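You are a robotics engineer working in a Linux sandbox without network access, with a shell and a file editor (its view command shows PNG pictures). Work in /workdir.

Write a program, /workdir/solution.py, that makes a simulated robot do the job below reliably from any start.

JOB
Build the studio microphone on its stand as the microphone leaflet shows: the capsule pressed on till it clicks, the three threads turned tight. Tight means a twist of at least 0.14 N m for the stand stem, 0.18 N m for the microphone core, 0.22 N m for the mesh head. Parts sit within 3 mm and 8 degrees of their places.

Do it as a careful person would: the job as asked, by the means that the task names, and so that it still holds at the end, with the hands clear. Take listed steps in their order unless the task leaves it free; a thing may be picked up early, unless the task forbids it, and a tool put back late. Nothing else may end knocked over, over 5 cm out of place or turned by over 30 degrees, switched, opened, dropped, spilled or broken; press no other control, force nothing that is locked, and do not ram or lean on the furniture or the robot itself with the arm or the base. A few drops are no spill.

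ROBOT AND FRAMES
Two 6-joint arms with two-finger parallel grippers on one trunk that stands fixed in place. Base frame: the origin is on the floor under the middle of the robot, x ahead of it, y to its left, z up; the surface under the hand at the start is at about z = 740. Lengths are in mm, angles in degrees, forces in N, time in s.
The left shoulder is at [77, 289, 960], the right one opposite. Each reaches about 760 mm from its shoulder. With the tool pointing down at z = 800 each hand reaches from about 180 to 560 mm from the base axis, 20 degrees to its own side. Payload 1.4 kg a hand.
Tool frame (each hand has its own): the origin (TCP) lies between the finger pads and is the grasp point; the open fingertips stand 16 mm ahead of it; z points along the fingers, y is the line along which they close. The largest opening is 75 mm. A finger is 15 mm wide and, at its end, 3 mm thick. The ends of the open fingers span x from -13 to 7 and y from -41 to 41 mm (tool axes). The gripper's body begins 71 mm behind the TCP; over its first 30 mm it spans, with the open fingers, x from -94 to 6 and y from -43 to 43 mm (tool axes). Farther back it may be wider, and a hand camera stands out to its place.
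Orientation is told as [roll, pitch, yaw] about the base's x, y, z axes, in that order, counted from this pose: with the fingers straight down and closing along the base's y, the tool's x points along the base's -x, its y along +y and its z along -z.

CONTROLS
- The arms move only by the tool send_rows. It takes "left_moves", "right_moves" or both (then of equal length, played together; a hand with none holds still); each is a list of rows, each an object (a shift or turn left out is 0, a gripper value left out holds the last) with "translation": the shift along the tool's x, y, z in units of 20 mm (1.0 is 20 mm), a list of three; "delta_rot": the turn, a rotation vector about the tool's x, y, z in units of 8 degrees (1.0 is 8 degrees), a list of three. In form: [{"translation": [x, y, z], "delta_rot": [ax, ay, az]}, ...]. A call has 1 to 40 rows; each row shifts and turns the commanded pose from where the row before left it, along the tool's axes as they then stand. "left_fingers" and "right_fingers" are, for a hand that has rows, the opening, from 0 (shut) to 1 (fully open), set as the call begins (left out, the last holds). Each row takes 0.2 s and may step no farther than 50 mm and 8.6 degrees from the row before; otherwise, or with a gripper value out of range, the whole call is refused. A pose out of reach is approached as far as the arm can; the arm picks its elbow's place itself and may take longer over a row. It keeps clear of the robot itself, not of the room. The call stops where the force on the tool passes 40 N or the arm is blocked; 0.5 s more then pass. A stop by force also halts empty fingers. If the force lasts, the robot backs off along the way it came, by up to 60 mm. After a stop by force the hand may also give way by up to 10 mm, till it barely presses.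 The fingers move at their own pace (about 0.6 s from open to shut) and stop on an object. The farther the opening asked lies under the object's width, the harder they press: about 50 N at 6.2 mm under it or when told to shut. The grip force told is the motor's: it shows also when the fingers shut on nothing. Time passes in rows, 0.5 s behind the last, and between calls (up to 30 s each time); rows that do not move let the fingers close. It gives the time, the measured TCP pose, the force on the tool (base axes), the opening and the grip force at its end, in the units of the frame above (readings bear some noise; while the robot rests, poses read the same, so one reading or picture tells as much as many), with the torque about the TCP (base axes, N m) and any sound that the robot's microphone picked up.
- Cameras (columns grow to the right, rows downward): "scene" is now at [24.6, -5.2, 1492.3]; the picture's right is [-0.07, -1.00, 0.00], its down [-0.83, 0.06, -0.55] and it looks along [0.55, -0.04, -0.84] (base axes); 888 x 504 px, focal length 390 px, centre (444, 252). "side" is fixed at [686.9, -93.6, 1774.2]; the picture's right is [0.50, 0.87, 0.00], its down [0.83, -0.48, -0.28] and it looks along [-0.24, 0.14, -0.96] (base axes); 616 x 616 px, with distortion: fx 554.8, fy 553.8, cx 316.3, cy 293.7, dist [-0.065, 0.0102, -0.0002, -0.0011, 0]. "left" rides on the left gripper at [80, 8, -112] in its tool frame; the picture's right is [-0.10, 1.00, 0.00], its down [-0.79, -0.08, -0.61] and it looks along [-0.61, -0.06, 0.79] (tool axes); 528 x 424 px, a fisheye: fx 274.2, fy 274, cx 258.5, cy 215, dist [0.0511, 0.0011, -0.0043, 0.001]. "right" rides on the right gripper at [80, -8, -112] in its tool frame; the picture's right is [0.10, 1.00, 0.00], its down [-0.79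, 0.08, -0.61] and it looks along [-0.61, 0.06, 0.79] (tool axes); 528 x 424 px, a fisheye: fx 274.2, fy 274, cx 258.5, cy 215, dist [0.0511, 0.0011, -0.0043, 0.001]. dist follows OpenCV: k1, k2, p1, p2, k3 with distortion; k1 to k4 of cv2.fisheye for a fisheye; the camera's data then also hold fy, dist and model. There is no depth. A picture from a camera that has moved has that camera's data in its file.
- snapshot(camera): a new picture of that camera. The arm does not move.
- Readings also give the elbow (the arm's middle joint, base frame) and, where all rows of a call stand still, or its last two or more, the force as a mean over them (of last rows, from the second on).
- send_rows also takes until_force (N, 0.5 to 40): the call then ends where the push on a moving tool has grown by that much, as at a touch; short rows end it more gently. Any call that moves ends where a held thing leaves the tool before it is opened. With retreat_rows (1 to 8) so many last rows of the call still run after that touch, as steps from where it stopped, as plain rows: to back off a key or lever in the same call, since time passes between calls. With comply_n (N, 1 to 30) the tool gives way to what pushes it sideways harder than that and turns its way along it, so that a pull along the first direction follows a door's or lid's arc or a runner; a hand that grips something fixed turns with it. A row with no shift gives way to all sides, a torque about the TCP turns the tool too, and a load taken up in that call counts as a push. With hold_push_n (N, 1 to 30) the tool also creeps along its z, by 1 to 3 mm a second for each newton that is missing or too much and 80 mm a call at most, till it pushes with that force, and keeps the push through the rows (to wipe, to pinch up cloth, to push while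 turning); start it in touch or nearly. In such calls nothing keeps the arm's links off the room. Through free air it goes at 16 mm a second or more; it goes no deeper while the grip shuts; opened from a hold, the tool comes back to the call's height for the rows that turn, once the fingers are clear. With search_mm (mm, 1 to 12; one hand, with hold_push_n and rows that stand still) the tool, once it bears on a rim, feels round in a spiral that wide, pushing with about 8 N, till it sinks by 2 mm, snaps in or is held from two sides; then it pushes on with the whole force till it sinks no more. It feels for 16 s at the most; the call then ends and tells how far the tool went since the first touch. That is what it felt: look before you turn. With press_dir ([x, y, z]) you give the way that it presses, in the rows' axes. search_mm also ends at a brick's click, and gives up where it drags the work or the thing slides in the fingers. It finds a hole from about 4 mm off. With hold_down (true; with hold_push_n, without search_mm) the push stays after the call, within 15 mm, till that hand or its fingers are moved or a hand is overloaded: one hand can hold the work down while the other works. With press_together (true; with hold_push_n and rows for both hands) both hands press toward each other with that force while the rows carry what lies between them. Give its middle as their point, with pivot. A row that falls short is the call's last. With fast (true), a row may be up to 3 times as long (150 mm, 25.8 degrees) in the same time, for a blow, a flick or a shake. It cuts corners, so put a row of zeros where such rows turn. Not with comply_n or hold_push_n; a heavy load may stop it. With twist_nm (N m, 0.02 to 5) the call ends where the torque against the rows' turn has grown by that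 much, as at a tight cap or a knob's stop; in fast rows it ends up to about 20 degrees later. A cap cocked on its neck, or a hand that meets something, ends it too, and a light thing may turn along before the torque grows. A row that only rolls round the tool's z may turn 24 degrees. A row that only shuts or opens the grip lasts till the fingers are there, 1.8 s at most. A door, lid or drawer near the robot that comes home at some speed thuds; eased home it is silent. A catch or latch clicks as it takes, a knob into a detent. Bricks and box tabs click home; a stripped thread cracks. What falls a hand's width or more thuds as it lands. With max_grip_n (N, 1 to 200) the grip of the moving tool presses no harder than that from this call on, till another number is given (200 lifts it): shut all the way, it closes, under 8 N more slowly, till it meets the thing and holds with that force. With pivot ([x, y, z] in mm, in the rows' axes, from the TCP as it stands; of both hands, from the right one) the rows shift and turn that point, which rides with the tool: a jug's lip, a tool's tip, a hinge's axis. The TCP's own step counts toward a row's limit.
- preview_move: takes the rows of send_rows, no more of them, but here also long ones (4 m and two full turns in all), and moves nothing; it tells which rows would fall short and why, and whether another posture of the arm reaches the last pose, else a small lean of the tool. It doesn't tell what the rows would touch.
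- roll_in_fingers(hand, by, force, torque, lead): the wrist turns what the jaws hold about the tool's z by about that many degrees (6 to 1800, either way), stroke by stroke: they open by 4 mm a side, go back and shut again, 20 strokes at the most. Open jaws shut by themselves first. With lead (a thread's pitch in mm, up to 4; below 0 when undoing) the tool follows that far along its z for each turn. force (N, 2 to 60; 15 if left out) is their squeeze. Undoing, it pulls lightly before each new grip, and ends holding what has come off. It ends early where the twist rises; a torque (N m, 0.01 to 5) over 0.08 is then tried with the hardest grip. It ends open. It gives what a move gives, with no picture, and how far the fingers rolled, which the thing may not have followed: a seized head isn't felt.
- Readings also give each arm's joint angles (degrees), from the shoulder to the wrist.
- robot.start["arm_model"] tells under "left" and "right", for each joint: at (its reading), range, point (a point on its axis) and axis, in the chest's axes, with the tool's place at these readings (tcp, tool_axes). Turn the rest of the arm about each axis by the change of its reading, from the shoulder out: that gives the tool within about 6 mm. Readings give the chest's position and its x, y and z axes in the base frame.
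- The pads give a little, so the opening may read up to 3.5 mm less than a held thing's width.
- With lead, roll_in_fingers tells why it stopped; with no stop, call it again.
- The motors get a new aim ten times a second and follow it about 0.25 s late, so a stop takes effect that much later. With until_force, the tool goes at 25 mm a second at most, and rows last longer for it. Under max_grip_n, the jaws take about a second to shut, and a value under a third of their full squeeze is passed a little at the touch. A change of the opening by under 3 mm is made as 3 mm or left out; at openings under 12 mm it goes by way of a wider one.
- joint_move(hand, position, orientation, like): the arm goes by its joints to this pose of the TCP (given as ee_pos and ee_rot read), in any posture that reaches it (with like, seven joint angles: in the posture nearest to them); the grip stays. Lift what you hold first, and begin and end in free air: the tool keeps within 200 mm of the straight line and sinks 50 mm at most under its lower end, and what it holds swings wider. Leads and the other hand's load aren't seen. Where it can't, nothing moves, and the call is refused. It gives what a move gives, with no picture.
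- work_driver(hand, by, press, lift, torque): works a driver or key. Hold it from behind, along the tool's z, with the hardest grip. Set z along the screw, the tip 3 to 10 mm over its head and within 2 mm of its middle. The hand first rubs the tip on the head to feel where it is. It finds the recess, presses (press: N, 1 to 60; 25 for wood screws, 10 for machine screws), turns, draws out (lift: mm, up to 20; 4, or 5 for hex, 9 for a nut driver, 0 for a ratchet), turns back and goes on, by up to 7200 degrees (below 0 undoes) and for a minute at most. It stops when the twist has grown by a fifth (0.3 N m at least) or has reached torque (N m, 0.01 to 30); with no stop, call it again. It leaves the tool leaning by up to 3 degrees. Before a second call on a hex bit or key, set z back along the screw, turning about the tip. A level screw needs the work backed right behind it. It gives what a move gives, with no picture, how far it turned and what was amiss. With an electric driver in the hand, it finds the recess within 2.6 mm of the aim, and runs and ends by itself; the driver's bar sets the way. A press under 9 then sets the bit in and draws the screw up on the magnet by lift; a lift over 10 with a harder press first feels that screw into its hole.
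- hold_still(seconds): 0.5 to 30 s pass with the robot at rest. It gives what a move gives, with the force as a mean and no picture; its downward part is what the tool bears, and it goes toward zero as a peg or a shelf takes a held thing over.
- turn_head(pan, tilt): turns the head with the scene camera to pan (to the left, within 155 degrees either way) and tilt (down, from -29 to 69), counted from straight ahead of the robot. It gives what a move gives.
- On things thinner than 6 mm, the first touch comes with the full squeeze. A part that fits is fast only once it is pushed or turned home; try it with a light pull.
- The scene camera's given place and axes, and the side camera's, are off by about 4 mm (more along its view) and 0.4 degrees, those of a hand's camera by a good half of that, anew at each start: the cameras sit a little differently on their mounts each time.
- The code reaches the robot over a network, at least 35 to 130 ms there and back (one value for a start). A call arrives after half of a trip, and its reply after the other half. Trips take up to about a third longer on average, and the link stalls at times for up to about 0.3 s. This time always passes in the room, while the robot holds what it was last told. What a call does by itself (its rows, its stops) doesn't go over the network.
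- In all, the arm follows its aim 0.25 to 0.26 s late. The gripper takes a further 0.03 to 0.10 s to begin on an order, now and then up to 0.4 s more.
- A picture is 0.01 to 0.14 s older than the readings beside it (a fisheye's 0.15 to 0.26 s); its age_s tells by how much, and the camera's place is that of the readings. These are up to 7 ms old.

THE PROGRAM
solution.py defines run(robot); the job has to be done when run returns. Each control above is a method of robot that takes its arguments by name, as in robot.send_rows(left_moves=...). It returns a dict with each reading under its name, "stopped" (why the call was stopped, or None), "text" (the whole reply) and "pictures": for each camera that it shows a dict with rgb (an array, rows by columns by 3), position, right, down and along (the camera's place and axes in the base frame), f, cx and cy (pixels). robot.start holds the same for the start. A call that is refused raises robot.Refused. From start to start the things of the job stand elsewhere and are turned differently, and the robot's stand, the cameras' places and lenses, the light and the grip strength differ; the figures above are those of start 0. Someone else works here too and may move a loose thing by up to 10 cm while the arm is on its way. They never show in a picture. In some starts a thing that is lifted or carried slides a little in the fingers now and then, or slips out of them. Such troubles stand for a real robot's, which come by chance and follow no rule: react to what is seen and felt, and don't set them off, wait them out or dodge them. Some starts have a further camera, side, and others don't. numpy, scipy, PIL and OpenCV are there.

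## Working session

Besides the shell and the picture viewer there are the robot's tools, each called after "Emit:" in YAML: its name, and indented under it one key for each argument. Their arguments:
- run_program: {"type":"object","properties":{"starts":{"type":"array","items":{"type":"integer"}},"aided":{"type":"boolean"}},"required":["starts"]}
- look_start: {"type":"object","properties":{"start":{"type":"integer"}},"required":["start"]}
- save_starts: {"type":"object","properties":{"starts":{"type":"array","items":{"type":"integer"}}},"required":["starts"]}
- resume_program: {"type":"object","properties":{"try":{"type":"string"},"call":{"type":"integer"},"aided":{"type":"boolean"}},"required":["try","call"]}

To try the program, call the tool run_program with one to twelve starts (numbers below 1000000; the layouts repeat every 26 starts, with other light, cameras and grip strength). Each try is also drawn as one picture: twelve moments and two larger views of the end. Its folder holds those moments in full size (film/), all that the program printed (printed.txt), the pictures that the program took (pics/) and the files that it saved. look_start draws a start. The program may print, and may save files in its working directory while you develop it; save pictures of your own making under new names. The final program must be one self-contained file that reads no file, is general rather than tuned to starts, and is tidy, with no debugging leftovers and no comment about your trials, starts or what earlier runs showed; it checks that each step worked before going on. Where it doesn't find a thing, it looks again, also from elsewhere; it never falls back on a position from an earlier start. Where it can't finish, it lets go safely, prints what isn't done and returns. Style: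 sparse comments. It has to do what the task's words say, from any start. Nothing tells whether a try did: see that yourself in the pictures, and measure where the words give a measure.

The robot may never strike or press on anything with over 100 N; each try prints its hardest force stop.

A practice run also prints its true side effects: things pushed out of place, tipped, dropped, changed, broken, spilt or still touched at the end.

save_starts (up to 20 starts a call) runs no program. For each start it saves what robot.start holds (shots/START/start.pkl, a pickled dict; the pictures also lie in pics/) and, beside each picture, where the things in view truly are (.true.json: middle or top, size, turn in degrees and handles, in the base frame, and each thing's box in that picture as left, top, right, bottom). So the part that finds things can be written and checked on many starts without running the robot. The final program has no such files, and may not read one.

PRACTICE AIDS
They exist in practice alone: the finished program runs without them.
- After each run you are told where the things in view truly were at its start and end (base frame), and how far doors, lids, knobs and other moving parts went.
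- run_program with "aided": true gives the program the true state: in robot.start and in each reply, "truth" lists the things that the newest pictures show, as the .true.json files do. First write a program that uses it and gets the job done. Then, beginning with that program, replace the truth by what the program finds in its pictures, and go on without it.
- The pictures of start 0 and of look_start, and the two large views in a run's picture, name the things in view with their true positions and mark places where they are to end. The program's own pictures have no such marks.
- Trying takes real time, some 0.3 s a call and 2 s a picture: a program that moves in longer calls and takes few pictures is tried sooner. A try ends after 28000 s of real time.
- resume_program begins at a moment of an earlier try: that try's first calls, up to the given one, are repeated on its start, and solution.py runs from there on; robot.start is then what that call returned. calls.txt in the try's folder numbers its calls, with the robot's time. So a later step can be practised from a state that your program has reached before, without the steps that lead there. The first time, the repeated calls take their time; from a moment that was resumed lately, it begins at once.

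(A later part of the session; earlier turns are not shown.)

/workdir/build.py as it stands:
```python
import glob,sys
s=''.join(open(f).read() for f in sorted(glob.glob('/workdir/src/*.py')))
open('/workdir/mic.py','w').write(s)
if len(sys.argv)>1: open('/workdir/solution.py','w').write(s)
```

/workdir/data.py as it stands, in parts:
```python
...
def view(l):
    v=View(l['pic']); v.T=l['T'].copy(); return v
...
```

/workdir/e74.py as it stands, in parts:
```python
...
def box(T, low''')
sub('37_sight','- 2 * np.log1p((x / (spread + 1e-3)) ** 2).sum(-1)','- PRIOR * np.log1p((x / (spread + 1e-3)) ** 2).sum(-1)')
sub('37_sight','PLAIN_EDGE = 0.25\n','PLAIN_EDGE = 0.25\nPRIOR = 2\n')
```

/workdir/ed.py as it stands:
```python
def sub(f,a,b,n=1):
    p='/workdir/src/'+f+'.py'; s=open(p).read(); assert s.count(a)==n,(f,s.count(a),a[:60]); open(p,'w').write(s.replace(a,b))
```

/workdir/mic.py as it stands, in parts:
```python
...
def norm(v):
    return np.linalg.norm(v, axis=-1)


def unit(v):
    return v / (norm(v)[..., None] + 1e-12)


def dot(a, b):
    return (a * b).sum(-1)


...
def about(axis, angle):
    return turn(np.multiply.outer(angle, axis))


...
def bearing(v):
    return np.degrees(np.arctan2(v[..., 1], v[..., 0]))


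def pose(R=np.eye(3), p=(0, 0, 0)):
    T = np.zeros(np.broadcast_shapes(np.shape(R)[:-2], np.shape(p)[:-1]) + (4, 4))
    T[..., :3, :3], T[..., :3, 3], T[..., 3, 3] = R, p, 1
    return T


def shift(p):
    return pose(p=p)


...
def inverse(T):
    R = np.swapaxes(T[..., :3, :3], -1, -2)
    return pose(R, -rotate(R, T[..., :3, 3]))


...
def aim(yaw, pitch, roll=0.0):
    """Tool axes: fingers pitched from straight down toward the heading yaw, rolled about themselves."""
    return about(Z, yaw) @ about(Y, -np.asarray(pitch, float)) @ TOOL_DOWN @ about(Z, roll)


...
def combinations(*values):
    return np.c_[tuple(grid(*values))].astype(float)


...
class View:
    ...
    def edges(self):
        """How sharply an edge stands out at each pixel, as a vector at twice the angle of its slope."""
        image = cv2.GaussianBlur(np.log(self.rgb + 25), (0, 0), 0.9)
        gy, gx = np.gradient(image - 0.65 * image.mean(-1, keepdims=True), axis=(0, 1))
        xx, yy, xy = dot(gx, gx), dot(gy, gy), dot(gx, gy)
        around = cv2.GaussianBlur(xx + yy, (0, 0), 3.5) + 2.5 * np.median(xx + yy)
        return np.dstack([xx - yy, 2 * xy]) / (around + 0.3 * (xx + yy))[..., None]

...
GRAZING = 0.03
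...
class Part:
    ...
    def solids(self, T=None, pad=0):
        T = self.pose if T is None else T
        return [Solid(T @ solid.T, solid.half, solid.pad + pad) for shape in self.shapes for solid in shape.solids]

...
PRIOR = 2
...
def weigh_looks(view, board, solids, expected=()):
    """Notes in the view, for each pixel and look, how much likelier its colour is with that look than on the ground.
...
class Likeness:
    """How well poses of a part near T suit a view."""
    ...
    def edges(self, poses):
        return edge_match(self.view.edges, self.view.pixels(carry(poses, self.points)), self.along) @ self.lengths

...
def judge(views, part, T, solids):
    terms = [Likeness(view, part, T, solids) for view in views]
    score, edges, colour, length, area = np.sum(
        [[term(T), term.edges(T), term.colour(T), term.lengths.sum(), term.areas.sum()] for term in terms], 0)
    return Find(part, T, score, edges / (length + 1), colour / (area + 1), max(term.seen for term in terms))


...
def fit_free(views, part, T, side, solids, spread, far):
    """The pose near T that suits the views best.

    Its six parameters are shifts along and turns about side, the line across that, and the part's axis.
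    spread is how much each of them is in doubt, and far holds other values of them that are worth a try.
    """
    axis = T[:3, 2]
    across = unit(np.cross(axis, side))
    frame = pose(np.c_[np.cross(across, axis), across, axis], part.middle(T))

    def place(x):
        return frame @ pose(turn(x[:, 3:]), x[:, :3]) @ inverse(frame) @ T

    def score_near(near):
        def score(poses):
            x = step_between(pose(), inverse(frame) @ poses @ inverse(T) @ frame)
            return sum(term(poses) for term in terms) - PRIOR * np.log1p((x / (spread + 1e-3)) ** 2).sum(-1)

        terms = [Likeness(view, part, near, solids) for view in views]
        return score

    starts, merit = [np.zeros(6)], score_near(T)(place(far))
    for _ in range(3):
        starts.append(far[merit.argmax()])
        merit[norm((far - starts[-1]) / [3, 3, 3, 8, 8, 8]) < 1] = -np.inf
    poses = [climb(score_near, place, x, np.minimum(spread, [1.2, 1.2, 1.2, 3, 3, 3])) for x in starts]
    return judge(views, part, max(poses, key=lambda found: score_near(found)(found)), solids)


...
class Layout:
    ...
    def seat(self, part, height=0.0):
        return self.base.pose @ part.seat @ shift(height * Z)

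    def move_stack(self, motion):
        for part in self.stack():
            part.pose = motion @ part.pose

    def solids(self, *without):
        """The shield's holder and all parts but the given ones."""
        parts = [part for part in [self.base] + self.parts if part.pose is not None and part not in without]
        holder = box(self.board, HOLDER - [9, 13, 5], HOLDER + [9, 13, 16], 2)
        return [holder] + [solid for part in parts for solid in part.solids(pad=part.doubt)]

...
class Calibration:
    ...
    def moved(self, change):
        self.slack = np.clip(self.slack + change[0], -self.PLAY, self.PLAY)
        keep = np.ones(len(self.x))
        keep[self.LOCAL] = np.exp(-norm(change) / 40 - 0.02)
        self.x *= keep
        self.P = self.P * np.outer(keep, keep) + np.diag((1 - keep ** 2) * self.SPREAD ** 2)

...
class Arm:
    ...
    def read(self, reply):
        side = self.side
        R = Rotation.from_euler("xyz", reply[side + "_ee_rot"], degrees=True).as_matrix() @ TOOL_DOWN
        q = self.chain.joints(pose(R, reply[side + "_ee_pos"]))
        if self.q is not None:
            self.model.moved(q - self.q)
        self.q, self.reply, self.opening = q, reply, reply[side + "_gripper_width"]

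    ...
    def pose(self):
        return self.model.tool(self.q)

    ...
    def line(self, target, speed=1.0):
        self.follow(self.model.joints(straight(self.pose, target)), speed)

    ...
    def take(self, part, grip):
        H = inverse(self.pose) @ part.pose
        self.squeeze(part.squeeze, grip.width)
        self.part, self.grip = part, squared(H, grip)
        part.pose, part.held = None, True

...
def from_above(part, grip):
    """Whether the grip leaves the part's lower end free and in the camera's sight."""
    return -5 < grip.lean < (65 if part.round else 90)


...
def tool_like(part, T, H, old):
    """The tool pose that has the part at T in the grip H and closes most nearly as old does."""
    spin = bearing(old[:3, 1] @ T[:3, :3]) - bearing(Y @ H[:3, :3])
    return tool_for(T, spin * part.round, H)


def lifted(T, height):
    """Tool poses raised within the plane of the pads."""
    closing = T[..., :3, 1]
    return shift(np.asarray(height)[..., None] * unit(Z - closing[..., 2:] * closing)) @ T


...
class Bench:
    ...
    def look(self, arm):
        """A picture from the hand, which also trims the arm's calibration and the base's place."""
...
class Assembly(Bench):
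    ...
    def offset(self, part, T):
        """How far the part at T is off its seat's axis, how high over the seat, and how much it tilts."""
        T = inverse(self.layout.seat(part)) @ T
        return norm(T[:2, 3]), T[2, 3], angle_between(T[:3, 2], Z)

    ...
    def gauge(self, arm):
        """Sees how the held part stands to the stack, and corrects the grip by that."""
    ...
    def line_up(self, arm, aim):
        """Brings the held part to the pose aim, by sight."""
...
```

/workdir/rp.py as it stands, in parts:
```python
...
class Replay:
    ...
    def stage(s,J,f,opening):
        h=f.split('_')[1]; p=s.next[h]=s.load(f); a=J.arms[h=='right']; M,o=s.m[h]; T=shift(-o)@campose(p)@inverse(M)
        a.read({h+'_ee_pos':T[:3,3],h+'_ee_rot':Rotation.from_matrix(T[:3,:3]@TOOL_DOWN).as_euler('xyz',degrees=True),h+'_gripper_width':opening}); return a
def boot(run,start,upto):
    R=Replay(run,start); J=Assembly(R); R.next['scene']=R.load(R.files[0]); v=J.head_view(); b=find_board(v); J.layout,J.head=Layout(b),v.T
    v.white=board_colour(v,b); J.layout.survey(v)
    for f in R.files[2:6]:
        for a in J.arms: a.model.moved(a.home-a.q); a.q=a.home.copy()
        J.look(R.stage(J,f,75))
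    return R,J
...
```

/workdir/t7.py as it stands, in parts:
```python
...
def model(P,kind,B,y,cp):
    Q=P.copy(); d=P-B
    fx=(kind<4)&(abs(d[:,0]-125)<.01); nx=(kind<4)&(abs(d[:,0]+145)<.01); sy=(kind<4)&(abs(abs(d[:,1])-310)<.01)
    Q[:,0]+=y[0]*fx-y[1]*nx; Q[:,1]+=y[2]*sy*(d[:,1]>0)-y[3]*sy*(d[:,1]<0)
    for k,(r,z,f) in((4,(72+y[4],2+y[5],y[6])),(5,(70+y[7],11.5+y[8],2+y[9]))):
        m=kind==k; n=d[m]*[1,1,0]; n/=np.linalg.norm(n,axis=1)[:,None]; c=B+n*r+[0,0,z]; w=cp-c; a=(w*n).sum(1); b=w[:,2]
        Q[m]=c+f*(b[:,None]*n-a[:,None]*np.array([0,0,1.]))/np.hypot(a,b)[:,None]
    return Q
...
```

View /workdir/pics/a.png

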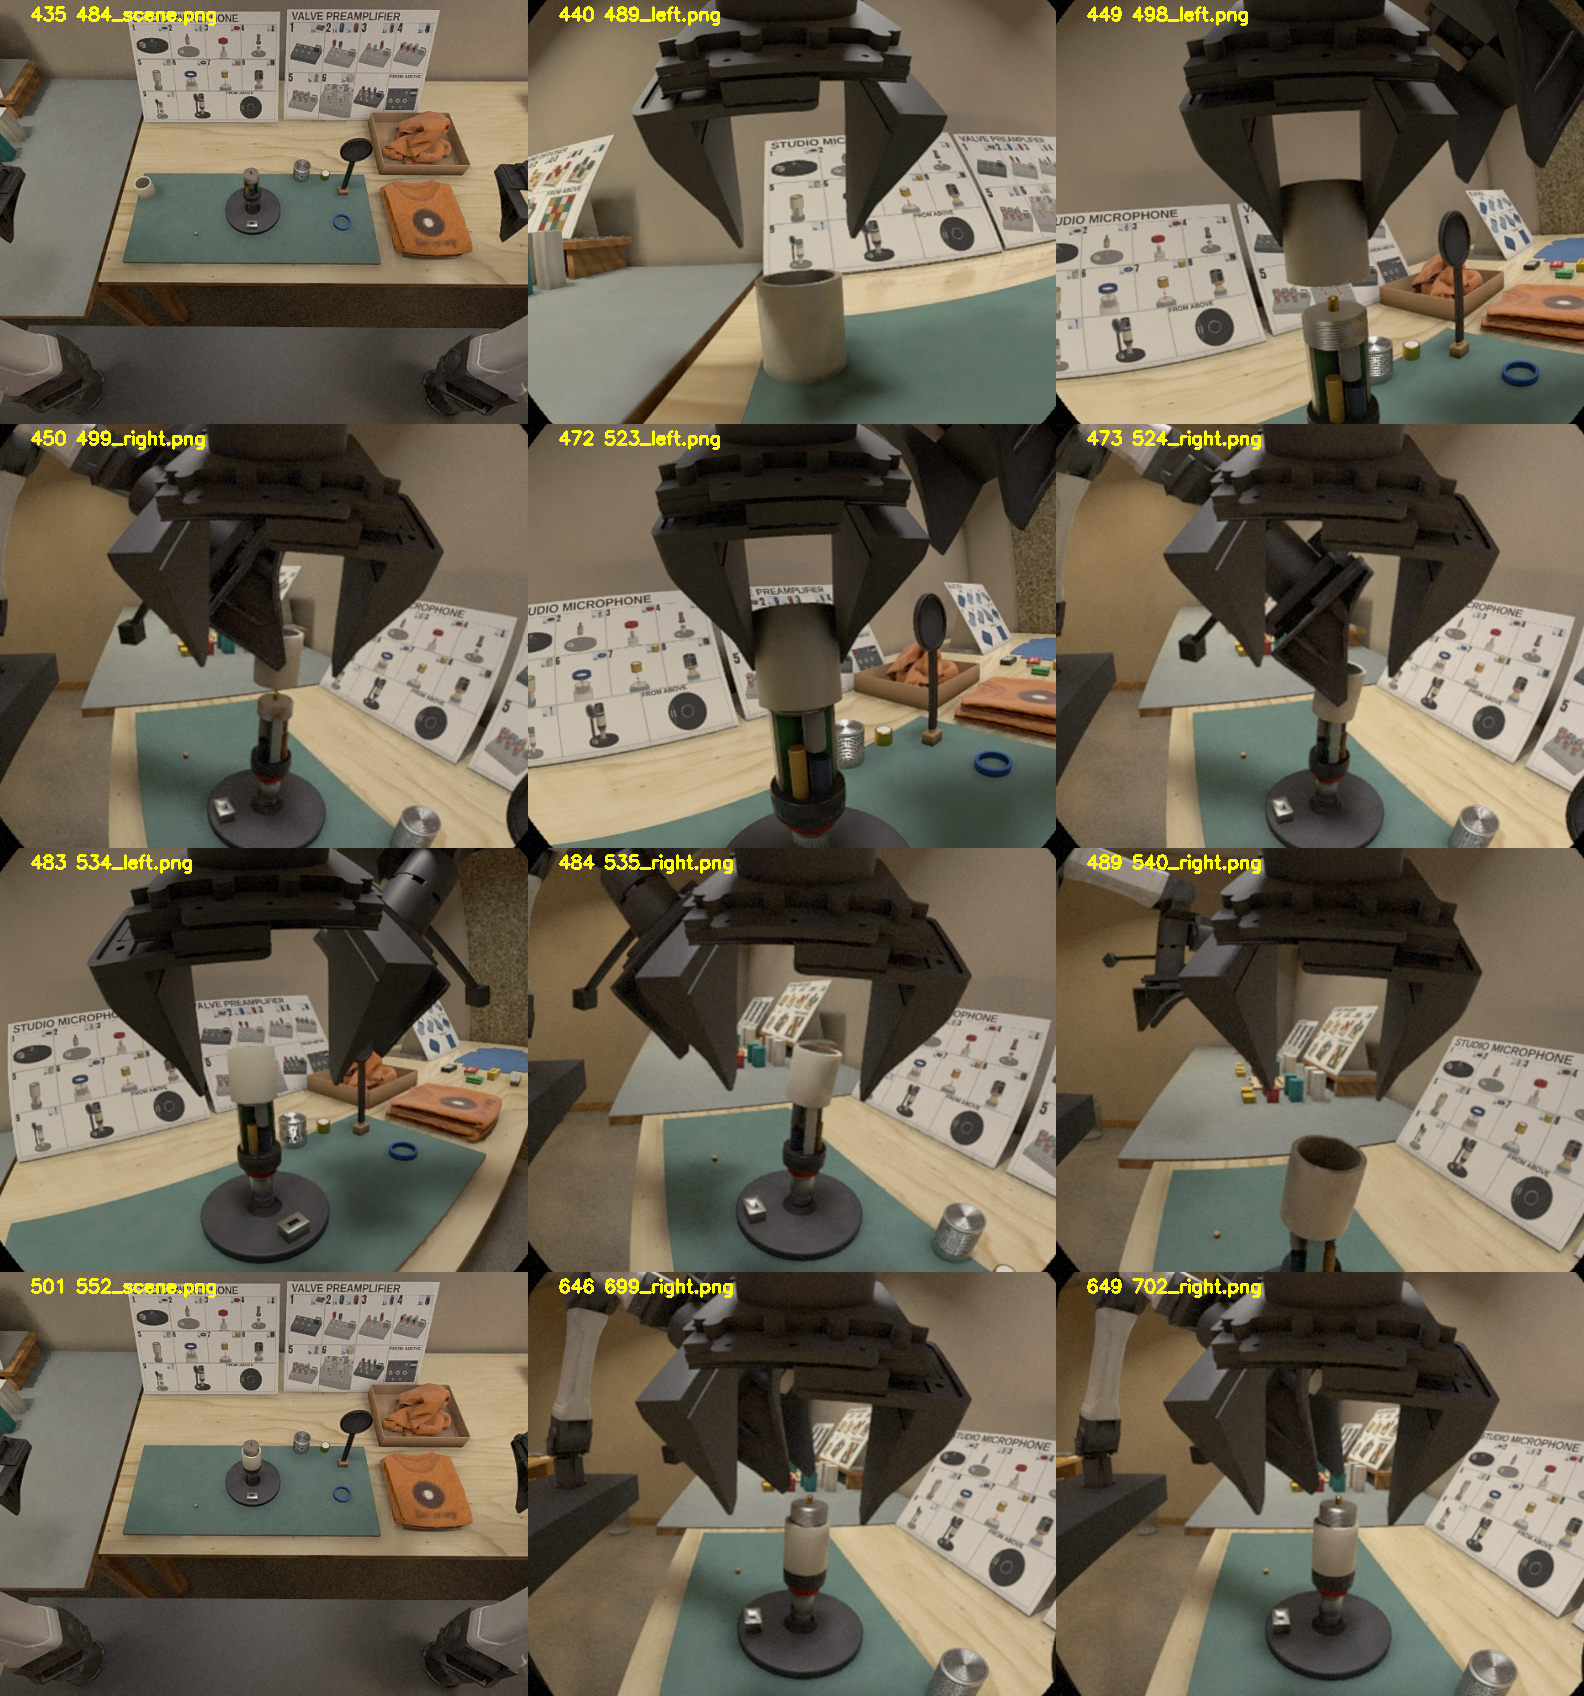

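```bash
cd /workdir && cat > e70.py <<'EOF'
from ed import sub
sub('70_steps','''            part.pose, part.fitted = T if part.round else part.pose, False
            arm.take(part, grips[index])
''','''            part.pose = T if part.round else part.pose
            arm.take(part, grips[index])
            part.fitted = False
''')
sub('70_steps','''        unseen = np.array([[0 if from_above(part, grip) else 3] for grip in grips])
''','''        unseen = np.array([[3 * (not from_above(part, grip)) + 1.2 * (norm(grip.H[:3, 3]) < part.height / 4)]
                           for grip in grips])
''')
sub('70_steps','''        for _ in range(4):
            seen = self.gauge(arm)
            T = tool_like(arm.part, aim, arm.grip.H, arm.pose)
''','''        part = arm.part
        for _ in range(4):
            seen = self.gauge(arm)
            off, height, _ = self.offset(part, seen)
            if off > 3 and height < part.entry + 1:
                arm.line(lifted(arm.pose, part.entry + 5 - height), 0.3)
            T = tool_like(part, aim, arm.grip.H, arm.pose)
''')
sub('70_steps','''can't be lined up in this grip" % arm.part.name)''','''can't be lined up in this grip" % part.name)''')
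sub('30_parts','''            seen = np.any([dot(dz * out - dr * Z, unit(eye - points)) > GRAZING for dr, dz in unit(np.array([b - a, c - b]))], 0)
''','''            slopes = [dot(dz * out - dr * Z, unit(eye - points)) for dr, dz in unit(np.array([b - a, c - b]))]
            seen = np.max(slopes, 0) > GRAZING
''')
EOF
python3 e70.py; python3 build.py; cat > t70.py <<'EOF'
from rp import *
import time
def find_stand(L,view):
    base=L.base; solids=view.screens
    steps=shift(combinations(*[np.arange(-100,101,2.0)]*2,[0]))
    term=Likeness(view,base,base.pose,solids); s=term.edges(steps@base.pose)
    T=steps[s.argmax()]@base.pose
    term2=Likeness(view,base,T,solids); fine=shift(combinations(*[np.arange(-4,4.1,.5)]*2,[0]))@T; T=fine[term2.edges(fine).argmax()]
    A=np.arange(-60,61,2.); F=[judge([view],base,T@pose(about(Z,a)),solids) for a in A]; sc=np.array([f.edges for f in F]); 
    now=judge([view],base,base.pose,solids)
    return 'now e%.2f seen %.2f | shift %s e%.2f | turn %d e%.2f'%(now.edges,now.seen,(T-base.pose)[:2,3],F[30].edges,A[sc.argmax()],sc.max())
R,J=boot(59,125,0); L=J.layout; l,r=J.arms
def parked(a): a.model.moved(a.home-a.q); a.q=a.home.copy()
for p in L.parts[:2]: p.pose=L.seat(p); p.fitted=True; p.doubt=0
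for f in R.files:
    n=int(f.split('_')[0])
    if n<200 or n>680 or 'scene' in f: continue
    parked(l); parked(r); T0=L.base.pose.copy()
    v=J.look(R.stage(J,f,70)); L.move_stack(T0@inverse(L.base.pose)); weigh_looks(v,L.board,[],L.base.solids())
    t=time.time(); print(f,find_stand(L,v),'%.1f'%(time.time()-t),flush=True)
EOF
export OMP_NUM_THREADS=1 OPENBLAS_NUM_THREADS=1; timeout 500 python3 t70.py; cat t69.txt
```

```text
205_right now e0.70 seen 0.99 | shift [0. 1.] e0.75 | turn 0 e0.75 1.4
206_left now e0.84 seen 1.00 | shift [0.5 0. ] e0.84 | turn 0 e0.84 2.4
214_right now e0.85 seen 0.52 | shift [0.5 0.5] e0.88 | turn 14 e0.96 2.3
217_right now e0.63 seen 0.74 | shift [0.5 1. ] e0.68 | turn -2 e0.71 1.2
225_right now e0.77 seen 0.83 | shift [ 0.  -0.5] e0.79 | turn -2 e0.80 1.7
226_left now e0.79 seen 1.00 | shift [-0.5  0.5] e0.79 | turn 0 e0.79 2.5
232_right now e0.72 seen 0.83 | shift [ 0.  -0.5] e0.74 | turn 0 e0.74 2.3
233_left now e0.81 seen 1.00 | shift [-0.5  0.5] e0.82 | turn 0 e0.82 2.8
245_right now e0.65 seen 0.91 | shift [0. 0.] e0.65 | turn 0 e0.65 1.3
246_left now e0.82 seen 1.00 | shift [0. 0.] e0.82 | turn 0 e0.82 2.1
251_right now e0.70 seen 0.78 | shift [0. 0.] e0.70 | turn 0 e0.70 2.6
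252_left now e0.84 seen 1.00 | shift [0. 0.] e0.84 | turn 0 e0.84 2.5
260_left now e0.93 seen 0.58 | shift [ 1.  -0.5] e1.03 | turn -42 e1.14 1.3
266_right now e0.00 seen 0.00 | shift [-104. -104.] e0.00 | turn -60 e0.00 2.3
274_right now e0.68 seen 0.74 | shift [ 0.5 -0.5] e0.72 | turn 0 e0.72 1.5
275_left now e0.76 seen 1.00 | shift [-1.  -0.5] e0.81 | turn 0 e0.81 1.3
281_right now e0.63 seen 0.73 | shift [ 0.  -0.5] e0.64 | turn 0 e0.64 2.5
282_left now e0.79 seen 1.00 | shift [-0.5  0.5] e0.81 | turn 2 e0.82 2.2
286_right now e0.64 seen 0.74 | shift [0.5 0. ] e0.65 | turn 0 e0.65 2.3
287_left now e0.82 seen 1.00 | shift [-0.5  0. ] e0.83 | turn -2 e0.84 1.2
290_right now e0.62 seen 0.71 | shift [ 0.5 -0.5] e0.66 | turn 0 e0.66 1.2
291_left now e0.78 seen 1.00 | shift [-0.5  0.5] e0.80 | turn 0 e0.80 2.6
307_right now e0.65 seen 0.74 | shift [0. 0.] e0.65 | turn 0 e0.65 2.5
308_left now e0.76 seen 1.00 | shift [0. 1.] e0.79 | turn 0 e0.79 2.3
310_right now e0.64 seen 0.69 | shift [0. 0.] e0.64 | turn 0 e0.64 1.2
311_left now e0.81 seen 1.00 | shift [-0.5  0.5] e0.82 | turn 0 e0.82 1.0
315_right now e0.64 seen 0.74 | shift [0.5 0. ] e0.65 | turn 0 e0.65 1.1
316_left now e0.81 seen 1.00 | shift [-0.5  0.5] e0.83 | turn 0 e0.83 2.2
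329_right now e0.70 seen 0.73 | shift [-0.5 -0.5] e0.71 | turn -2 e0.73 1.4
330_left now e0.71 seen 1.00 | shift [-1.  1.] e0.74 | turn 0 e0.74 1.0
333_right now e0.18 seen 0.74 | shift [0. 4.] e0.50 | turn 0 e0.50 1.4
334_left now e0.04 seen 1.00 | shift [  8.5 -14. ] e0.36 | turn -14 e0.37 2.0
339_right now e0.02 seen 0.93 | shift [26.5 41.5] e0.26 | turn 12 e0.28 2.1
340_left now e0.01 seen 1.00 | shift [  3. -62.] e0.40 | turn -8 e0.43 0.7
351_right now e0.00 seen nan | shift [-104. -104.] e0.00 | turn -60 e0.00 0.4
352_left now e0.00 seen nan | shift [-104. -104.] e0.00 | turn -60 e0.00 0.4
354_right now e0.00 seen nan | shift [-104. -104.] e0.00 | turn -60 e0.00 0.4
355_left now e0.00 seen nan | shift [-104. -104.] e0.00 | turn -60 e0.00 0.5
367_right now e0.00 seen nan | shift [-104. -104.] e0.00 | turn -60 e0.00 0.8
368_left now e0.00 seen nan | shift [-104. -104.] e0.00 | turn -60 e0.00 0.9
375_right now e0.00 seen nan | shift [-104. -104.] e0.00 | turn -60 e0.00 0.8
390_right now e0.00 seen nan | shift [-104. -104.] e0.00 | turn -60 e0.00 0.4
392_right now e0.00 seen nan | shift [-104. -104.] e0.00 | turn -60 e0.00 0.5
402_right now e0.00 seen nan | shift [-104. -104.] e0.00 | turn -60 e0.00 0.9
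403_left now e0.00 seen nan | shift [-104. -104.] e0.00 | turn -60 e0.00 0.8
408_right now e0.00 seen nan | shift [-104. -104.] e0.00 | turn -60 e0.00 0.9
409_left now e0.00 seen nan | shift [-104. -104.] e0.00 | turn -60 e0.00 0.8
414_right now e0.00 seen nan | shift [-104. -104.] e0.00 | turn -60 e0.00 0.8
415_left now e0.00 seen nan | shift [-104. -104.] e0.00 | turn -60 e0.00 0.8
420_right now e0.00 seen nan | shift [-104. -104.] e0.00 | turn -60 e0.00 0.7
421_left now e0.00 seen nan | shift [-104. -104.] e0.00 | turn -60 e0.00 0.8
428_right now e0.00 seen nan | shift [-104. -104.] e0.00 | turn -60 e0.00 0.5
429_left now e0.00 seen nan | shift [-104. -104.] e0.00 | turn -60 e0.00 0.4
431_right now e0.00 seen nan | shift [-104. -104.] e0.00 | turn -60 e0.00 0.4
432_left now e0.00 seen nan | shift [-104. -104.] e0.00 | turn -60 e0.00 0.4
437_right now e0.00 seen nan | shift [-104. -104.] e0.00 | turn -60 e0.00 0.4
438_left now e0.00 seen nan | shift [-104. -104.] e0.00 | turn -60 e0.00 0.6
455_left now e0.00 seen nan | shift [-104. -104.] e0.00 | turn -60 e0.00 0.9
456_right now e0.00 seen nan | shift [-104. -104.] e0.00 | turn -60 e0.00 0.8
464_left now e0.00 seen nan | shift [-104. -104.] e0.00 | turn -60 e0.00 0.8
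466_left now e0.00 seen nan | shift [-104. -104.] e0.00 | turn -60 e0.00 0.8
468_left now e0.00 seen nan | shift [-104. -104.] e0.00 | turn -60 e0.00 0.9
470_left now e0.00 seen nan | shift [-104. -104.] e0.00 | turn -60 e0.00 0.9
472_left now e0.00 seen nan | shift [-104. -104.] e0.00 | turn -60 e0.00 0.5
474_left now e0.00 seen nan | shift [-104. -104.] e0.00 | turn -60 e0.00 0.4
478_right now e0.00 seen nan | shift [-104. -104.] e0.00 | turn -60 e0.00 0.8
480_right now e0.00 seen nan | shift [-104. -104.] e0.00 | turn -60 e0.00 0.9
482_right now e0.00 seen nan | shift [-104. -104.] e0.00 | turn -60 e0.00 0.7
484_right now e0.00 seen nan | shift [-104. -104.] e0.00 | turn -60 e0.00 0.5
489_right now e0.00 seen nan | shift [-104. -104.] e0.00 | turn -60 e0.00 0.7
492_right now e0.00 seen nan | shift [-104. -104.] e0.00 | turn -60 e0.00 0.4
511_left now e0.00 seen nan | shift [-104. -104.] e0.00 | turn -60 e0.00 0.8
513_left now e0.00 seen nan | shift [-104. -104.] e0.00 | turn -60 e0.00 0.4
515_left now e0.00 seen nan | shift [-104. -104.] e0.00 | turn -60 e0.00 0.8
517_left now e0.00 seen nan | shift [-104. -104.] e0.00 | turn -60 e0.00 0.8
519_left now e0.00 seen nan | shift [-104. -104.] e0.00 | turn -60 e0.00 0.4
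521_left now e0.00 seen nan | shift [-104. -104.] e0.00 | turn -60 e0.00 0.7
525_right now e0.00 seen nan | shift [-104. -104.] e0.00 | turn -60 e0.00 0.8
527_right now e0.00 seen nan | shift [-104. -104.] e0.00 | turn -60 e0.00 0.9
529_right now e0.00 seen nan | shift [-104. -104.] e0.00 | turn -60 e0.00 0.9
531_right now e0.00 seen nan | shift [-104. -104.] e0.00 | turn -60 e0.00 0.9
536_right now e0.00 seen nan | shift [-104. -104.] e0.00 | turn -60 e0.00 0.9
538_right now e0.00 seen nan | shift [-104. -104.] e0.00 | turn -60 e0.00 0.9
546_right now e0.00 seen nan | shift [-104. -104.] e0.00 | turn -60 e0.00 0.6
555_right now e0.00 seen nan | shift [-104. -104.] e0.00 | turn -60 e0.00 0.8
558_right now e0.00 seen nan | shift [-104. -104.] e0.00 | turn -60 e0.00 0.9
566_right now e0.00 seen nan | shift [-104. -104.] e0.00 | turn -60 e0.00 0.8
575_right now e0.00 seen nan | shift [-104. -104.] e0.00 | turn -60 e0.00 0.9
577_right now e0.00 seen nan | shift [-104. -104.] e0.00 | turn -60 e0.00 0.4
586_right now e0.00 seen nan | shift [-104. -104.] e0.00 | turn -60 e0.00 0.4
594_right now e0.00 seen nan | shift [-104. -104.] e0.00 | turn -60 e0.00 0.4
596_right now e0.00 seen nan | shift [-104. -104.] e0.00 | turn -60 e0.00 0.6
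604_right now e0.00 seen nan | shift [-104. -104.] e0.00 | turn -60 e0.00 0.9
605_left now e0.00 seen nan | shift [-104. -104.] e0.00 | turn -60 e0.00 0.7
610_right now e0.00 seen nan | shift [-104. -104.] e0.00 | turn -60 e0.00 0.6
611_left now e0.00 seen nan | shift [-104. -104.] e0.00 | turn -60 e0.00 0.5
617_right now e0.00 seen nan | shift [-104. -104.] e0.00 | turn -60 e0.00 0.4
618_left now e0.00 seen nan | shift [-104. -104.] e0.00 | turn -60 e0.00 0.5
623_right now e0.00 seen nan | shift [-104. -104.] e0.00 | turn -60 e0.00 0.4
624_left now e0.00 seen nan | shift [-104. -104.] e0.00 | turn -60 e0.00 0.4
632_right now e0.00 seen nan | shift [-104. -104.] e0.00 | turn -60 e0.00 0.7
633_left now e0.00 seen nan | shift [-104. -104.] e0.00 | turn -60 e0.00 0.9
640_right now e0.00 seen nan | shift [-104. -104.] e0.00 | turn -60 e0.00 0.8
658_left now e0.00 seen nan | shift [-104. -104.] e0.00 | turn -60 e0.00 0.8
659_right now e0.00 seen nan | shift [-104. -104.] e0.00 | turn -60 e0.00 0.4
666_right now e0.00 seen nan | shift [-104. -104.] e0.00 | turn -60 e0.00 0.4
669_right now e0.00 seen nan | shift [-104. -104.] e0.00 | turn -60 e0.00 0.4
676_right now e0.00 seen nan | shift [-104. -104.] e0.00 | turn -60 e0.00 0.9/workdir/mic.py:836: RuntimeWarning: invalid value encountered in scalar divide
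  self.seen, world = self.lengths.sum() / whole, carry(T, self.points)
```

```bash
cd /workdir && python3 - <<'EOF'
from ed import sub
sub('37_sight','''    axis = T[:3, 2]
    across = unit(np.cross(axis, side))''','''    axis = unit(T[:3, 2])
    across = unit(np.cross(axis, side))''')
s=open('t70.py').read()
s=s.replace("L.move_stack(T0@inverse(L.base.pose))","L.move_stack(shift((T0-L.base.pose)[:3,3]))").replace("n<200 or n>680","n<400 or n>770")
open('t70.py','w').write(s)
EOF
python3 build.py; export OMP_NUM_THREADS=1 OPENBLAS_NUM_THREADS=1; timeout 500 python3 t70.py; cat t69.txt
```

```text
402_right now e0.71 seen 0.71 | shift [0. 0.] e0.71 | turn 0 e0.71 1.2
403_left now e0.86 seen 1.00 | shift [0.5 0. ] e0.86 | turn 0 e0.86 2.2
408_right now e0.65 seen 0.81 | shift [ 0.5 -0.5] e0.70 | turn 0 e0.70 1.9
409_left now e0.85 seen 1.00 | shift [0.  0.5] e0.85 | turn 2 e0.86 2.3
414_right now e0.66 seen 0.80 | shift [0. 0.] e0.66 | turn 0 e0.66 1.0
415_left now e0.84 seen 1.00 | shift [0.5 0.5] e0.85 | turn 2 e0.86 2.1
420_right now e0.60 seen 0.94 | shift [1. 0.] e0.67 | turn 0 e0.67 2.4
421_left now e0.83 seen 1.00 | shift [0. 0.] e0.83 | turn 2 e0.84 2.3
428_right now e0.53 seen 0.94 | shift [1.5 1. ] e0.63 | turn 0 e0.63 2.3
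429_left now e0.77 seen 1.00 | shift [1. 1.] e0.83 | turn 2 e0.84 1.3
431_right now e0.57 seen 0.92 | shift [1.  0.5] e0.67 | turn 0 e0.67 1.2
432_left now e0.76 seen 1.00 | shift [1. 1.] e0.84 | turn 0 e0.84 2.1
437_right now e0.05 seen 0.82 | shift [17.5  9.5] e0.57 | turn 0 e0.57 2.0
438_left now e0.08 seen 1.00 | shift [18.  11.5] e0.82 | turn 2 e0.85 2.1
455_left now e0.17 seen 0.15 | shift [17.5 13.5] e0.76 | turn 34 e0.76 2.0
456_right now e0.10 seen 0.97 | shift [19.  11.5] e0.73 | turn 0 e0.73 2.5
464_left now e0.16 seen 0.71 | shift [18. 11.] e0.78 | turn 0 e0.78 1.1
466_left now e0.05 seen 0.97 | shift [18.5 10. ] e0.83 | turn 0 e0.83 1.1
468_left now e0.14 seen 1.00 | shift [19. 11.] e0.81 | turn 2 e0.81 1.1
470_left now e0.14 seen 0.14 | shift [18. 11.] e1.28 | turn -48 e1.30 0.9
472_left now e0.09 seen 1.00 | shift [18.5 10.5] e0.84 | turn 2 e0.85 1.5
474_left now e0.20 seen 0.50 | shift [19.5  9. ] e0.93 | turn 48 e1.04 2.0
478_right now e0.10 seen 0.84 | shift [19.5 10.5] e0.79 | turn 0 e0.79 1.2
480_right now e0.09 seen 0.96 | shift [19. 11.] e0.77 | turn 0 e0.77 1.1
482_right now e0.08 seen 0.88 | shift [19.   9.5] e0.79 | turn 0 e0.79 1.1
484_right now e-0.07 seen 0.26 | shift [17. 14.] e0.80 | turn -6 e0.80 1.9
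489_right now e0.00 seen 0.90 | shift [18.5 11.5] e0.70 | turn -40 e0.71 2.2
492_right now e0.05 seen 0.94 | shift [18.5 11. ] e0.81 | turn 0 e0.81 2.0
511_left now e0.14 seen 0.71 | shift [18.5 10.5] e0.81 | turn 0 e0.81 1.1
513_left now e0.05 seen 0.97 | shift [18.5 10. ] e0.85 | turn 2 e0.86 2.0
515_left now e0.10 seen 1.00 | shift [19.5 11. ] e0.86 | turn 2 e0.87 2.3
517_left now e0.15 seen 0.15 | shift [18.  10.5] e1.31 | turn -2 e1.32 2.0
519_left now e0.12 seen 1.00 | shift [18.5 10.5] e0.85 | turn 0 e0.85 2.3
521_left now e0.19 seen 0.48 | shift [19.5  8.5] e1.00 | turn 58 e1.09 2.3
525_right now e0.14 seen 0.68 | shift [20. 12.] e0.87 | turn -60 e1.01 2.2
527_right now e0.07 seen 0.97 | shift [18.5 11. ] e0.78 | turn 0 e0.78 2.7
529_right now e0.11 seen 0.90 | shift [19.   9.5] e0.86 | turn 0 e0.86 2.6
531_right now e0.01 seen 0.27 | shift [18.5 12.5] e0.88 | turn 8 e0.90 2.3
536_right now e0.07 seen 0.82 | shift [19.  12.5] e0.55 | turn 0 e0.55 1.1
538_right now e0.09 seen 0.59 | shift [17.  8.] e0.36 | turn 0 e0.36 1.1
546_right now e0.00 seen 0.00 | shift [-96.5 -99.5] e0.31 | turn -34 e0.31 1.9
555_right now e0.18 seen 0.29 | shift [18.  11.5] e1.20 | turn -38 e1.21 1.1
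558_right now e0.00 seen 0.00 | shift [ -99.5 -100.5] e0.21 | turn 40 e0.21 1.0
566_right now e0.00 seen 0.00 | shift [-104. -104.] e0.06 | turn -18 e0.08 1.0
575_right now e0.19 seen 0.25 | shift [18. 12.] e1.21 | turn 4 e1.23 1.7
577_right now e0.00 seen 0.00 | shift [ -98.5 -104. ] e0.13 | turn -46 e0.13 2.1
586_right now e0.02 seen 0.74 | shift [-96.   34.5] e0.17 | turn -40 e0.17 2.3
594_right now e0.14 seen 1.00 | shift [18.5 11.5] e0.86 | turn 0 e0.86 1.6
596_right now e-0.10 seen 0.41 | shift [18.5 12. ] e0.55 | turn -40 e0.55 1.1
604_right now e0.11 seen 0.48 | shift [18. 10.] e0.74 | turn 0 e0.74 1.5
605_left now e0.07 seen 1.00 | shift [18. 10.] e0.86 | turn 2 e0.86 2.1
610_right now e0.16 seen 0.53 | shift [18.5  9. ] e0.65 | turn 0 e0.65 1.8
611_left now e0.04 seen 1.00 | shift [18.  10.5] e0.85 | turn 2 e0.87 1.3
617_right now e0.10 seen 0.50 | shift [18. 11.] e0.68 | turn 0 e0.68 2.0
618_left now e0.05 seen 1.00 | shift [18.5 10.5] e0.85 | turn 2 e0.89 2.2
623_right now e0.08 seen 0.34 | shift [17.   9.5] e0.72 | turn 30 e0.76 2.0
624_left now e0.08 seen 1.00 | shift [18.5 10.5] e0.84 | turn 2 e0.87 1.1
632_right now e0.07 seen 0.40 | shift [17.5  9.5] e0.83 | turn 0 e0.83 1.6
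633_left now e0.08 seen 1.00 | shift [18.5 10.5] e0.84 | turn 2 e0.84 2.2
640_right now e0.02 seen 0.29 | shift [17. 10.] e0.93 | turn 8 e0.95 1.9
658_left now e0.15 seen 0.14 | shift [18.5 13. ] e0.78 | turn 18 e0.81 1.0
659_right now e0.14 seen 1.00 | shift [19.  12.5] e0.80 | turn 0 e0.80 1.1
666_right now e0.04 seen 0.92 | shift [19.  11.5] e0.91 | turn 0 e0.91 1.1
669_right now e0.13 seen 0.93 | shift [18. 12.] e0.96 | turn 0 e0.96 1.2
676_right now e0.00 seen 0.63 | shift [-33.5  18.5] e0.17 | turn 46 e0.21 1.1
685_right now e0.01 seen 0.46 | shift [17.5 12. ] e0.66 | turn -18 e0.68 1.0
688_right now e0.00 seen 0.00 | shift [ -98. -104.] e0.17 | turn 12 e0.18 1.0
698_right now e0.08 seen 0.73 | shift [ 87.5 -80. ] e0.33 | turn 20 e0.38 1.0
707_right now e0.19 seen 1.00 | shift [18.5 12.5] e0.84 | turn 0 e0.84 1.2
709_right now e0.12 seen 0.59 | shift [18. 11.] e0.75 | turn -36 e0.75 1.0
717_right now e0.10 seen 0.67 | shift [19.   9.5] e0.63 | turn 0 e0.63 1.1
718_left now e0.06 seen 1.00 | shift [18. 11.] e0.81 | turn 2 e0.82 1.1
723_right now e0.08 seen 0.57 | shift [18.5 10. ] e0.67 | turn 2 e0.67 1.1
724_left now e0.05 seen 1.00 | shift [18. 11.] e0.84 | turn 2 e0.87 1.2
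728_right now e0.08 seen 0.55 | shift [18.5 10. ] e0.66 | turn 0 e0.66 1.1
729_left now e0.05 seen 1.00 | shift [18.  10.5] e0.83 | turn 2 e0.84 1.2
732_right now e0.10 seen 0.56 | shift [18.5 10. ] e0.70 | turn 0 e0.70 1.2
733_left now e0.06 seen 1.00 | shift [18.5 11. ] e0.81 | turn 2 e0.83 1.2
736_right now e0.08 seen 0.67 | shift [18.5 10.5] e0.64 | turn 0 e0.64 1.1
737_left now e0.06 seen 1.00 | shift [18. 10.] e0.80 | turn 2 e0.82 1.2
739_right now e0.11 seen 0.60 | shift [18.5 10.5] e0.69 | turn 0 e0.69 1.2
740_left now e0.06 seen 1.00 | shift [18.5 10.5] e0.81 | turn 2 e0.85 1.1
745_right now e0.08 seen 0.54 | shift [18.5  9.5] e0.72 | turn 0 e0.72 1.1
746_left now e0.06 seen 1.00 | shift [18. 12.] e0.80 | turn 2 e0.81 1.2
749_right now e0.10 seen 0.61 | shift [19.   9.5] e0.66 | turn 0 e0.66 1.1
750_left now e0.06 seen 1.00 | shift [18.5 11.5] e0.81 | turn 2 e0.83 1.2
752_right now e0.11 seen 0.58 | shift [18.5  9.5] e0.69 | turn 0 e0.69 1.2
753_left now e0.06 seen 1.00 | shift [18.5 11. ] e0.81 | turn 2 e0.84 1.3
758_right now e0.10 seen 0.58 | shift [18.5 10. ] e0.68 | turn 2 e0.68 1.1
759_left now e0.07 seen 1.00 | shift [18.5 10.5] e0.82 | turn 2 e0.86 1.2
764_right now e0.10 seen 0.72 | shift [19.  10.5] e0.66 | turn 0 e0.66 1.1
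765_left now e0.08 seen 1.00 | shift [18.5 11.5] e0.79 | turn 2 e0.81 1.2
```

```bash
cd /workdir && cat > e71.py <<'EOF'
from ed import sub
sub('37_sight','''    def solids(self, *without):
        """The shield's holder and all parts but the given ones."""''','''    def track_stand(self, view):
        """Places the stand anew where the view shows that it has been pushed."""
        def likeness(T):
            return Likeness(view, self.base, T, view.screens)

        def match(T):
            term = likeness(T)
            return term.edges(T) / (term.lengths.sum() + 1) * term.seen

        T = self.base.pose
        if likeness(T).seen < 0.9 or match(T) > 0.4:
            return
        for steps in (np.arange(-110, 111, 2.0), np.arange(-4, 4.1, 0.5)):
            poses = shift(combinations(steps, steps, [0])) @ T
            T = poses[likeness(T).edges(poses).argmax()]
        T = max(T @ pose(about(Z, np.arange(-45, 46.0))), key=match)
        if match(T) > 0.62:
            self.move_stack(T @ inverse(self.base.pose))
            self.base.doubt = 1.5

    def solids(self, *without):
        """The shield's holder and all parts but the given ones."""''')
sub('60_bench','''        view.covered = hands
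        return view
''','''        view.covered = hands
        if found is not None:
            layout.track_stand(view)
        return view
''')
sub('70_steps','''        """Brings the held part to the pose aim, by sight."""''','''        """Brings the held part, by sight, to just over its entry and off the axis by aim."""''')
sub('70_steps','''            seen = self.gauge(arm)
            off, height, _ = self.offset(part, seen)
''','''            seen = self.gauge(arm)
            goal = shift(aim) @ self.layout.seat(part, part.entry + 4)
            off, height, _ = self.offset(part, seen)
''')
sub('70_steps','''            T = tool_like(part, aim, arm.grip.H, arm.pose)''','''            T = tool_like(part, goal, arm.grip.H, arm.pose)''')
sub('70_steps','''            if norm(seen[:3, 3] - aim[:3, 3]) > 4:''','''            if norm(seen[:3, 3] - goal[:3, 3]) > 4:''')
sub('70_steps','''            if norm(seen[:3, 3] - aim[:3, 3]) < 2.5:''','''            if norm(seen[:3, 3] - goal[:3, 3]) < 2.5:''')
sub('70_steps','''            self.line_up(arm, shift(aim) @ layout.seat(part, part.entry + 4))''','''            self.line_up(arm, aim)''')
EOF
python3 e71.py; python3 build.py; cat > t71.py <<'EOF'
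from rp import *
import time
run,start=map(int,sys.argv[1:3])
R,J=boot(run,start,0); L=J.layout; l,r=J.arms
def parked(a): a.model.moved(a.home-a.q); a.q=a.home.copy()
M=[]; B0=L.base.pose.copy()
for f in R.files[6::int(sys.argv[3])]:
    if 'scene' in f: continue
    parked(l); parked(r); T0=L.base.pose.copy()
    v=J.look(R.stage(J,f,70)); t=Likeness(v,L.base,L.base.pose,v.screens)
    if t.seen>.9: M.append(t.edges(L.base.pose)/(t.lengths.sum()+1)*t.seen)
    if norm((T0-L.base.pose)[:3,3])>1.5: print(f,'moved',(L.base.pose-T0)[:3,3],bearing(L.base.pose[:3,0])-bearing(T0[:3,0]),flush=True)
print(run,start,len(M),np.round(np.percentile(M,[0,5,50]),2).tolist(),(L.base.pose-B0)[:3,3])
EOF
export OMP_NUM_THREADS=1 OPENBLAS_NUM_THREADS=1; ls shots | sort -n | tail -8 | tr '\n' ' '; timeout 500 python3 t71.py 59 125 2; cat t69.txt
```

```text
20 21 22 23 24 25 125 127 390_right moved [-0.2  1.8  0. ] 0.0
468_left moved [17. 11.  0.] 1.0
59 125 50 [0.54, 0.61, 0.83] [18.9 11.   0. ]
stand stem 32
    (0, 0, 2, 1) rms [0.64 0.51 0.48 0.85] max [1.56 1.04 1.38 2.38] e [0.72 0.87]
    (1, 0.03, 2, 1) rms [0.61 0.51 0.49 0.97] max [1.31 1.04 1.41 2.72] e [0.7  0.84]
    (1, 0.03, 5, 0.7) rms [0.61 0.51 0.49 0.92] max [1.31 1.05 1.37 2.69] e [0.71 0.83]
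rubber damper 28
    (0, 0, 2, 1) rms [0.76 0.72 1.16 1.67] max [1.56 1.63 1.95 4.13] e [0.93 1.13]
    (1, 0.03, 2, 1) rms [0.79 0.67 1.15 1.33] max [1.72 1.38 2.05 2.59] e [0.92 1.1 ]
    (1, 0.03, 5, 0.7) rms [0.79 0.55 1.13 1.4 ] max [1.71 1.07 1.76 2.69] e [0.93 1.09]
microphone core 38
    (0, 0, 2, 1) rms [1.26 0.64 0.6  1.09] max [2.82 1.29 1.17 2.28] e [0.56 0.67]
    (1, 0.03, 2, 1) rms [1.22 0.67 0.57 1.06] max [2.82 1.32 1.15 2.84] e [0.54 0.65]
    (1, 0.03, 5, 0.7) rms [1.14 0.63 0.55 1.03] max [2.79 1.32 1.16 2.51] e [0.54 0.65]
sleeve 26
    (0, 0, 2, 1) rms [88.89 82.36 76.    1.92] max [188.97 176.96 161.72   5.87] e [0.66 0.98]
    (1, 0.03, 2, 1) rms [89.19 82.56 76.08  0.86] max [191.66 176.76 162.04   2.51] e [0.58 0.99]
    (1, 0.03, 5, 0.7) rms [89.2  82.87 76.05  0.67] max [191.57 178.71 161.77   1.77] e [0.53 1.  ]
trim ring 25
    (0, 0, 2, 1) rms [0.63 0.75 0.84 1.06] max [1.79 2.73 1.73 3.72] e [0.75 1.01]
    (1, 0.03, 2, 1) rms [0.59 0.55 0.83 1.05] max [1.81 1.12 1.73 3.74] e [0.75 1.  ]
    (1, 0.03, 5, 0.7) rms [0.62 0.47 0.84 1.05] max [1.8  0.92 1.74 3.6 ] e [0.76 0.99]
capsule 23
    (0, 0, 2, 1) rms [0.95 0.41 0.74 1.1 ] max [2.91 0.86 1.47 2.44] e [0.78 0.98]
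    (1, 0.03, 2, 1) rms [0.96 0.41 0.77 1.01] max [2.91 0.86 1.46 2.44] e [0.78 0.98]
    (1, 0.03, 5, 0.7) rms [0.54 0.37 0.7  0.99] max [1.08 0.9  1.47 2.63] e [0.78 0.98]
mesh head 23
    (0, 0, 2, 1) rms [1.23 0.52 0.54 1.28] max [3.63 1.72 1.32 2.95] e [0.66 0.77]
    (1, 0.03, 2, 1) rms [1.5  0.52 0.58 1.64] max [4.36 1.72 1.4  5.91] e [0.66 0.77]
    (1, 0.03, 5, 0.7) rms [1.22 0.51 0.5  0.99] max [3.57 1.68 1.3  2.  ] e [0.66 0.77]
pop shield 25
    (0, 0, 2, 1) rms [1.05 1.04 2.39 0.48] max [2.18 2.79 7.64 0.8 ] e [0.82 0.9 ]
    (1, 0.03, 2, 1) rms [1.03 1.05 1.88 0.48] max [2.18 2.86 6.28 0.8 ] e [0.82 0.91]
    (1, 0.03, 5, 0.7) rms [1.03 1.06 1.3  0.43] max [2.26 3.05 5.26 0.77] e [0.81 0.9 ]

real	9m10.700s
user	13m47.851s
sys	0m4.279s
```

Emit:
save_starts:
  starts: [110,111,114,123,124,127]

```text
shots/110: start.pkl, pics/000_scene.true.json, pics/000_right.true.json, pics/000_left.true.json, pics/000_side.true.json
shots/111: start.pkl, pics/000_scene.true.json, pics/000_right.true.json, pics/000_left.true.json, pics/000_side.true.json
shots/114: start.pkl, pics/000_scene.true.json, pics/000_right.true.json, pics/000_left.true.json, pics/000_side.true.json
shots/123: start.pkl, pics/000_scene.true.json, pics/000_right.true.json, pics/000_left.true.json, pics/000_side.true.json
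shots/124: start.pkl, pics/000_scene.true.json, pics/000_right.true.json, pics/000_left.true.json, pics/000_side.true.json
shots/127: start.pkl, pics/000_scene.true.json, pics/000_right.true.json, pics/000_left.true.json, pics/000_side.true.json
```

```bash
cd /workdir && python3 - <<'EOF'
from ed import sub
sub('37_sight','PRIOR = 2\n','')
sub('37_sight','- PRIOR * np.log1p','- 5 * np.log1p')
sub('70_steps','np.array([2, 1, 2, 0.7, 3,','np.array([2, 0.7, 2, 0.7, 3,')
EOF
python3 build.py; export OMP_NUM_THREADS=1 OPENBLAS_NUM_THREADS=1; (for a in "59 110" "59 123" "58 111"; do timeout 250 python3 t71.py $a 2; done) > a.txt 2>&1 & (for a in "58 124" "58 114" "59 127"; do timeout 250 python3 t71.py $a 2; done) > b.txt 2>&1; wait; cat a.txt b.txt; timeout 200 python3 t68.py 4
```

```text
59 110 22 [0.71, 0.78, 0.9] [ 0.5 -0.3  0. ]
59 123 21 [0.4, 0.66, 0.88] [-0.6 -0.2  0. ]
132_left moved [-1.6  1.3  0. ] 0.0
58 111 28 [0.48, 0.52, 0.75] [-0.2 -0.5  0. ]
58 124 16 [0.51, 0.52, 0.8] [1.6 0.4 0. ]
58 114 21 [0.62, 0.62, 0.8] [-1.   0.4  0. ]
59 127 33 [0.61, 0.64, 0.8] [ 1.2 -0.9  0. ]
0: |L55 -2,-1,0 -1,0,0 -1,-1,0 0,2,0 0,1,0 0,1,0 0,1,0 1,1,0 0,0,0 |L60 -3,3,0 -3,3,0 -2,3,0 -3,3,0 -3,3,0
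1: |L50 -2,-1,0 -1,0,0 -1,-1,0 -1,0,0 -1,-1,0 -1,-1,0 -1,-1,0 -1,-1,0 0,0,0 |L60 0,0,0 -1,0,0 0,-1,0 -1,-1,0 1,3,0
2: |L65 -2,-1,0 0,2,-1 -1,1,0 0,2,0 0,1,0 0,1,0 0,1,0 1,1,0 1,2,0 |L50 1,2,0 1,2,0 -2,3,0 -3,3,0 -3,3,0
3: |L60 0,2,0 0,2,0 0,1,0 0,2,0 0,1,0 0,1,0 1,1,0 -2,2,0 1,2,0 |L55 -3,3,0 -3,3,0 -2,3,0 -3,3,0 -3,3,0
```

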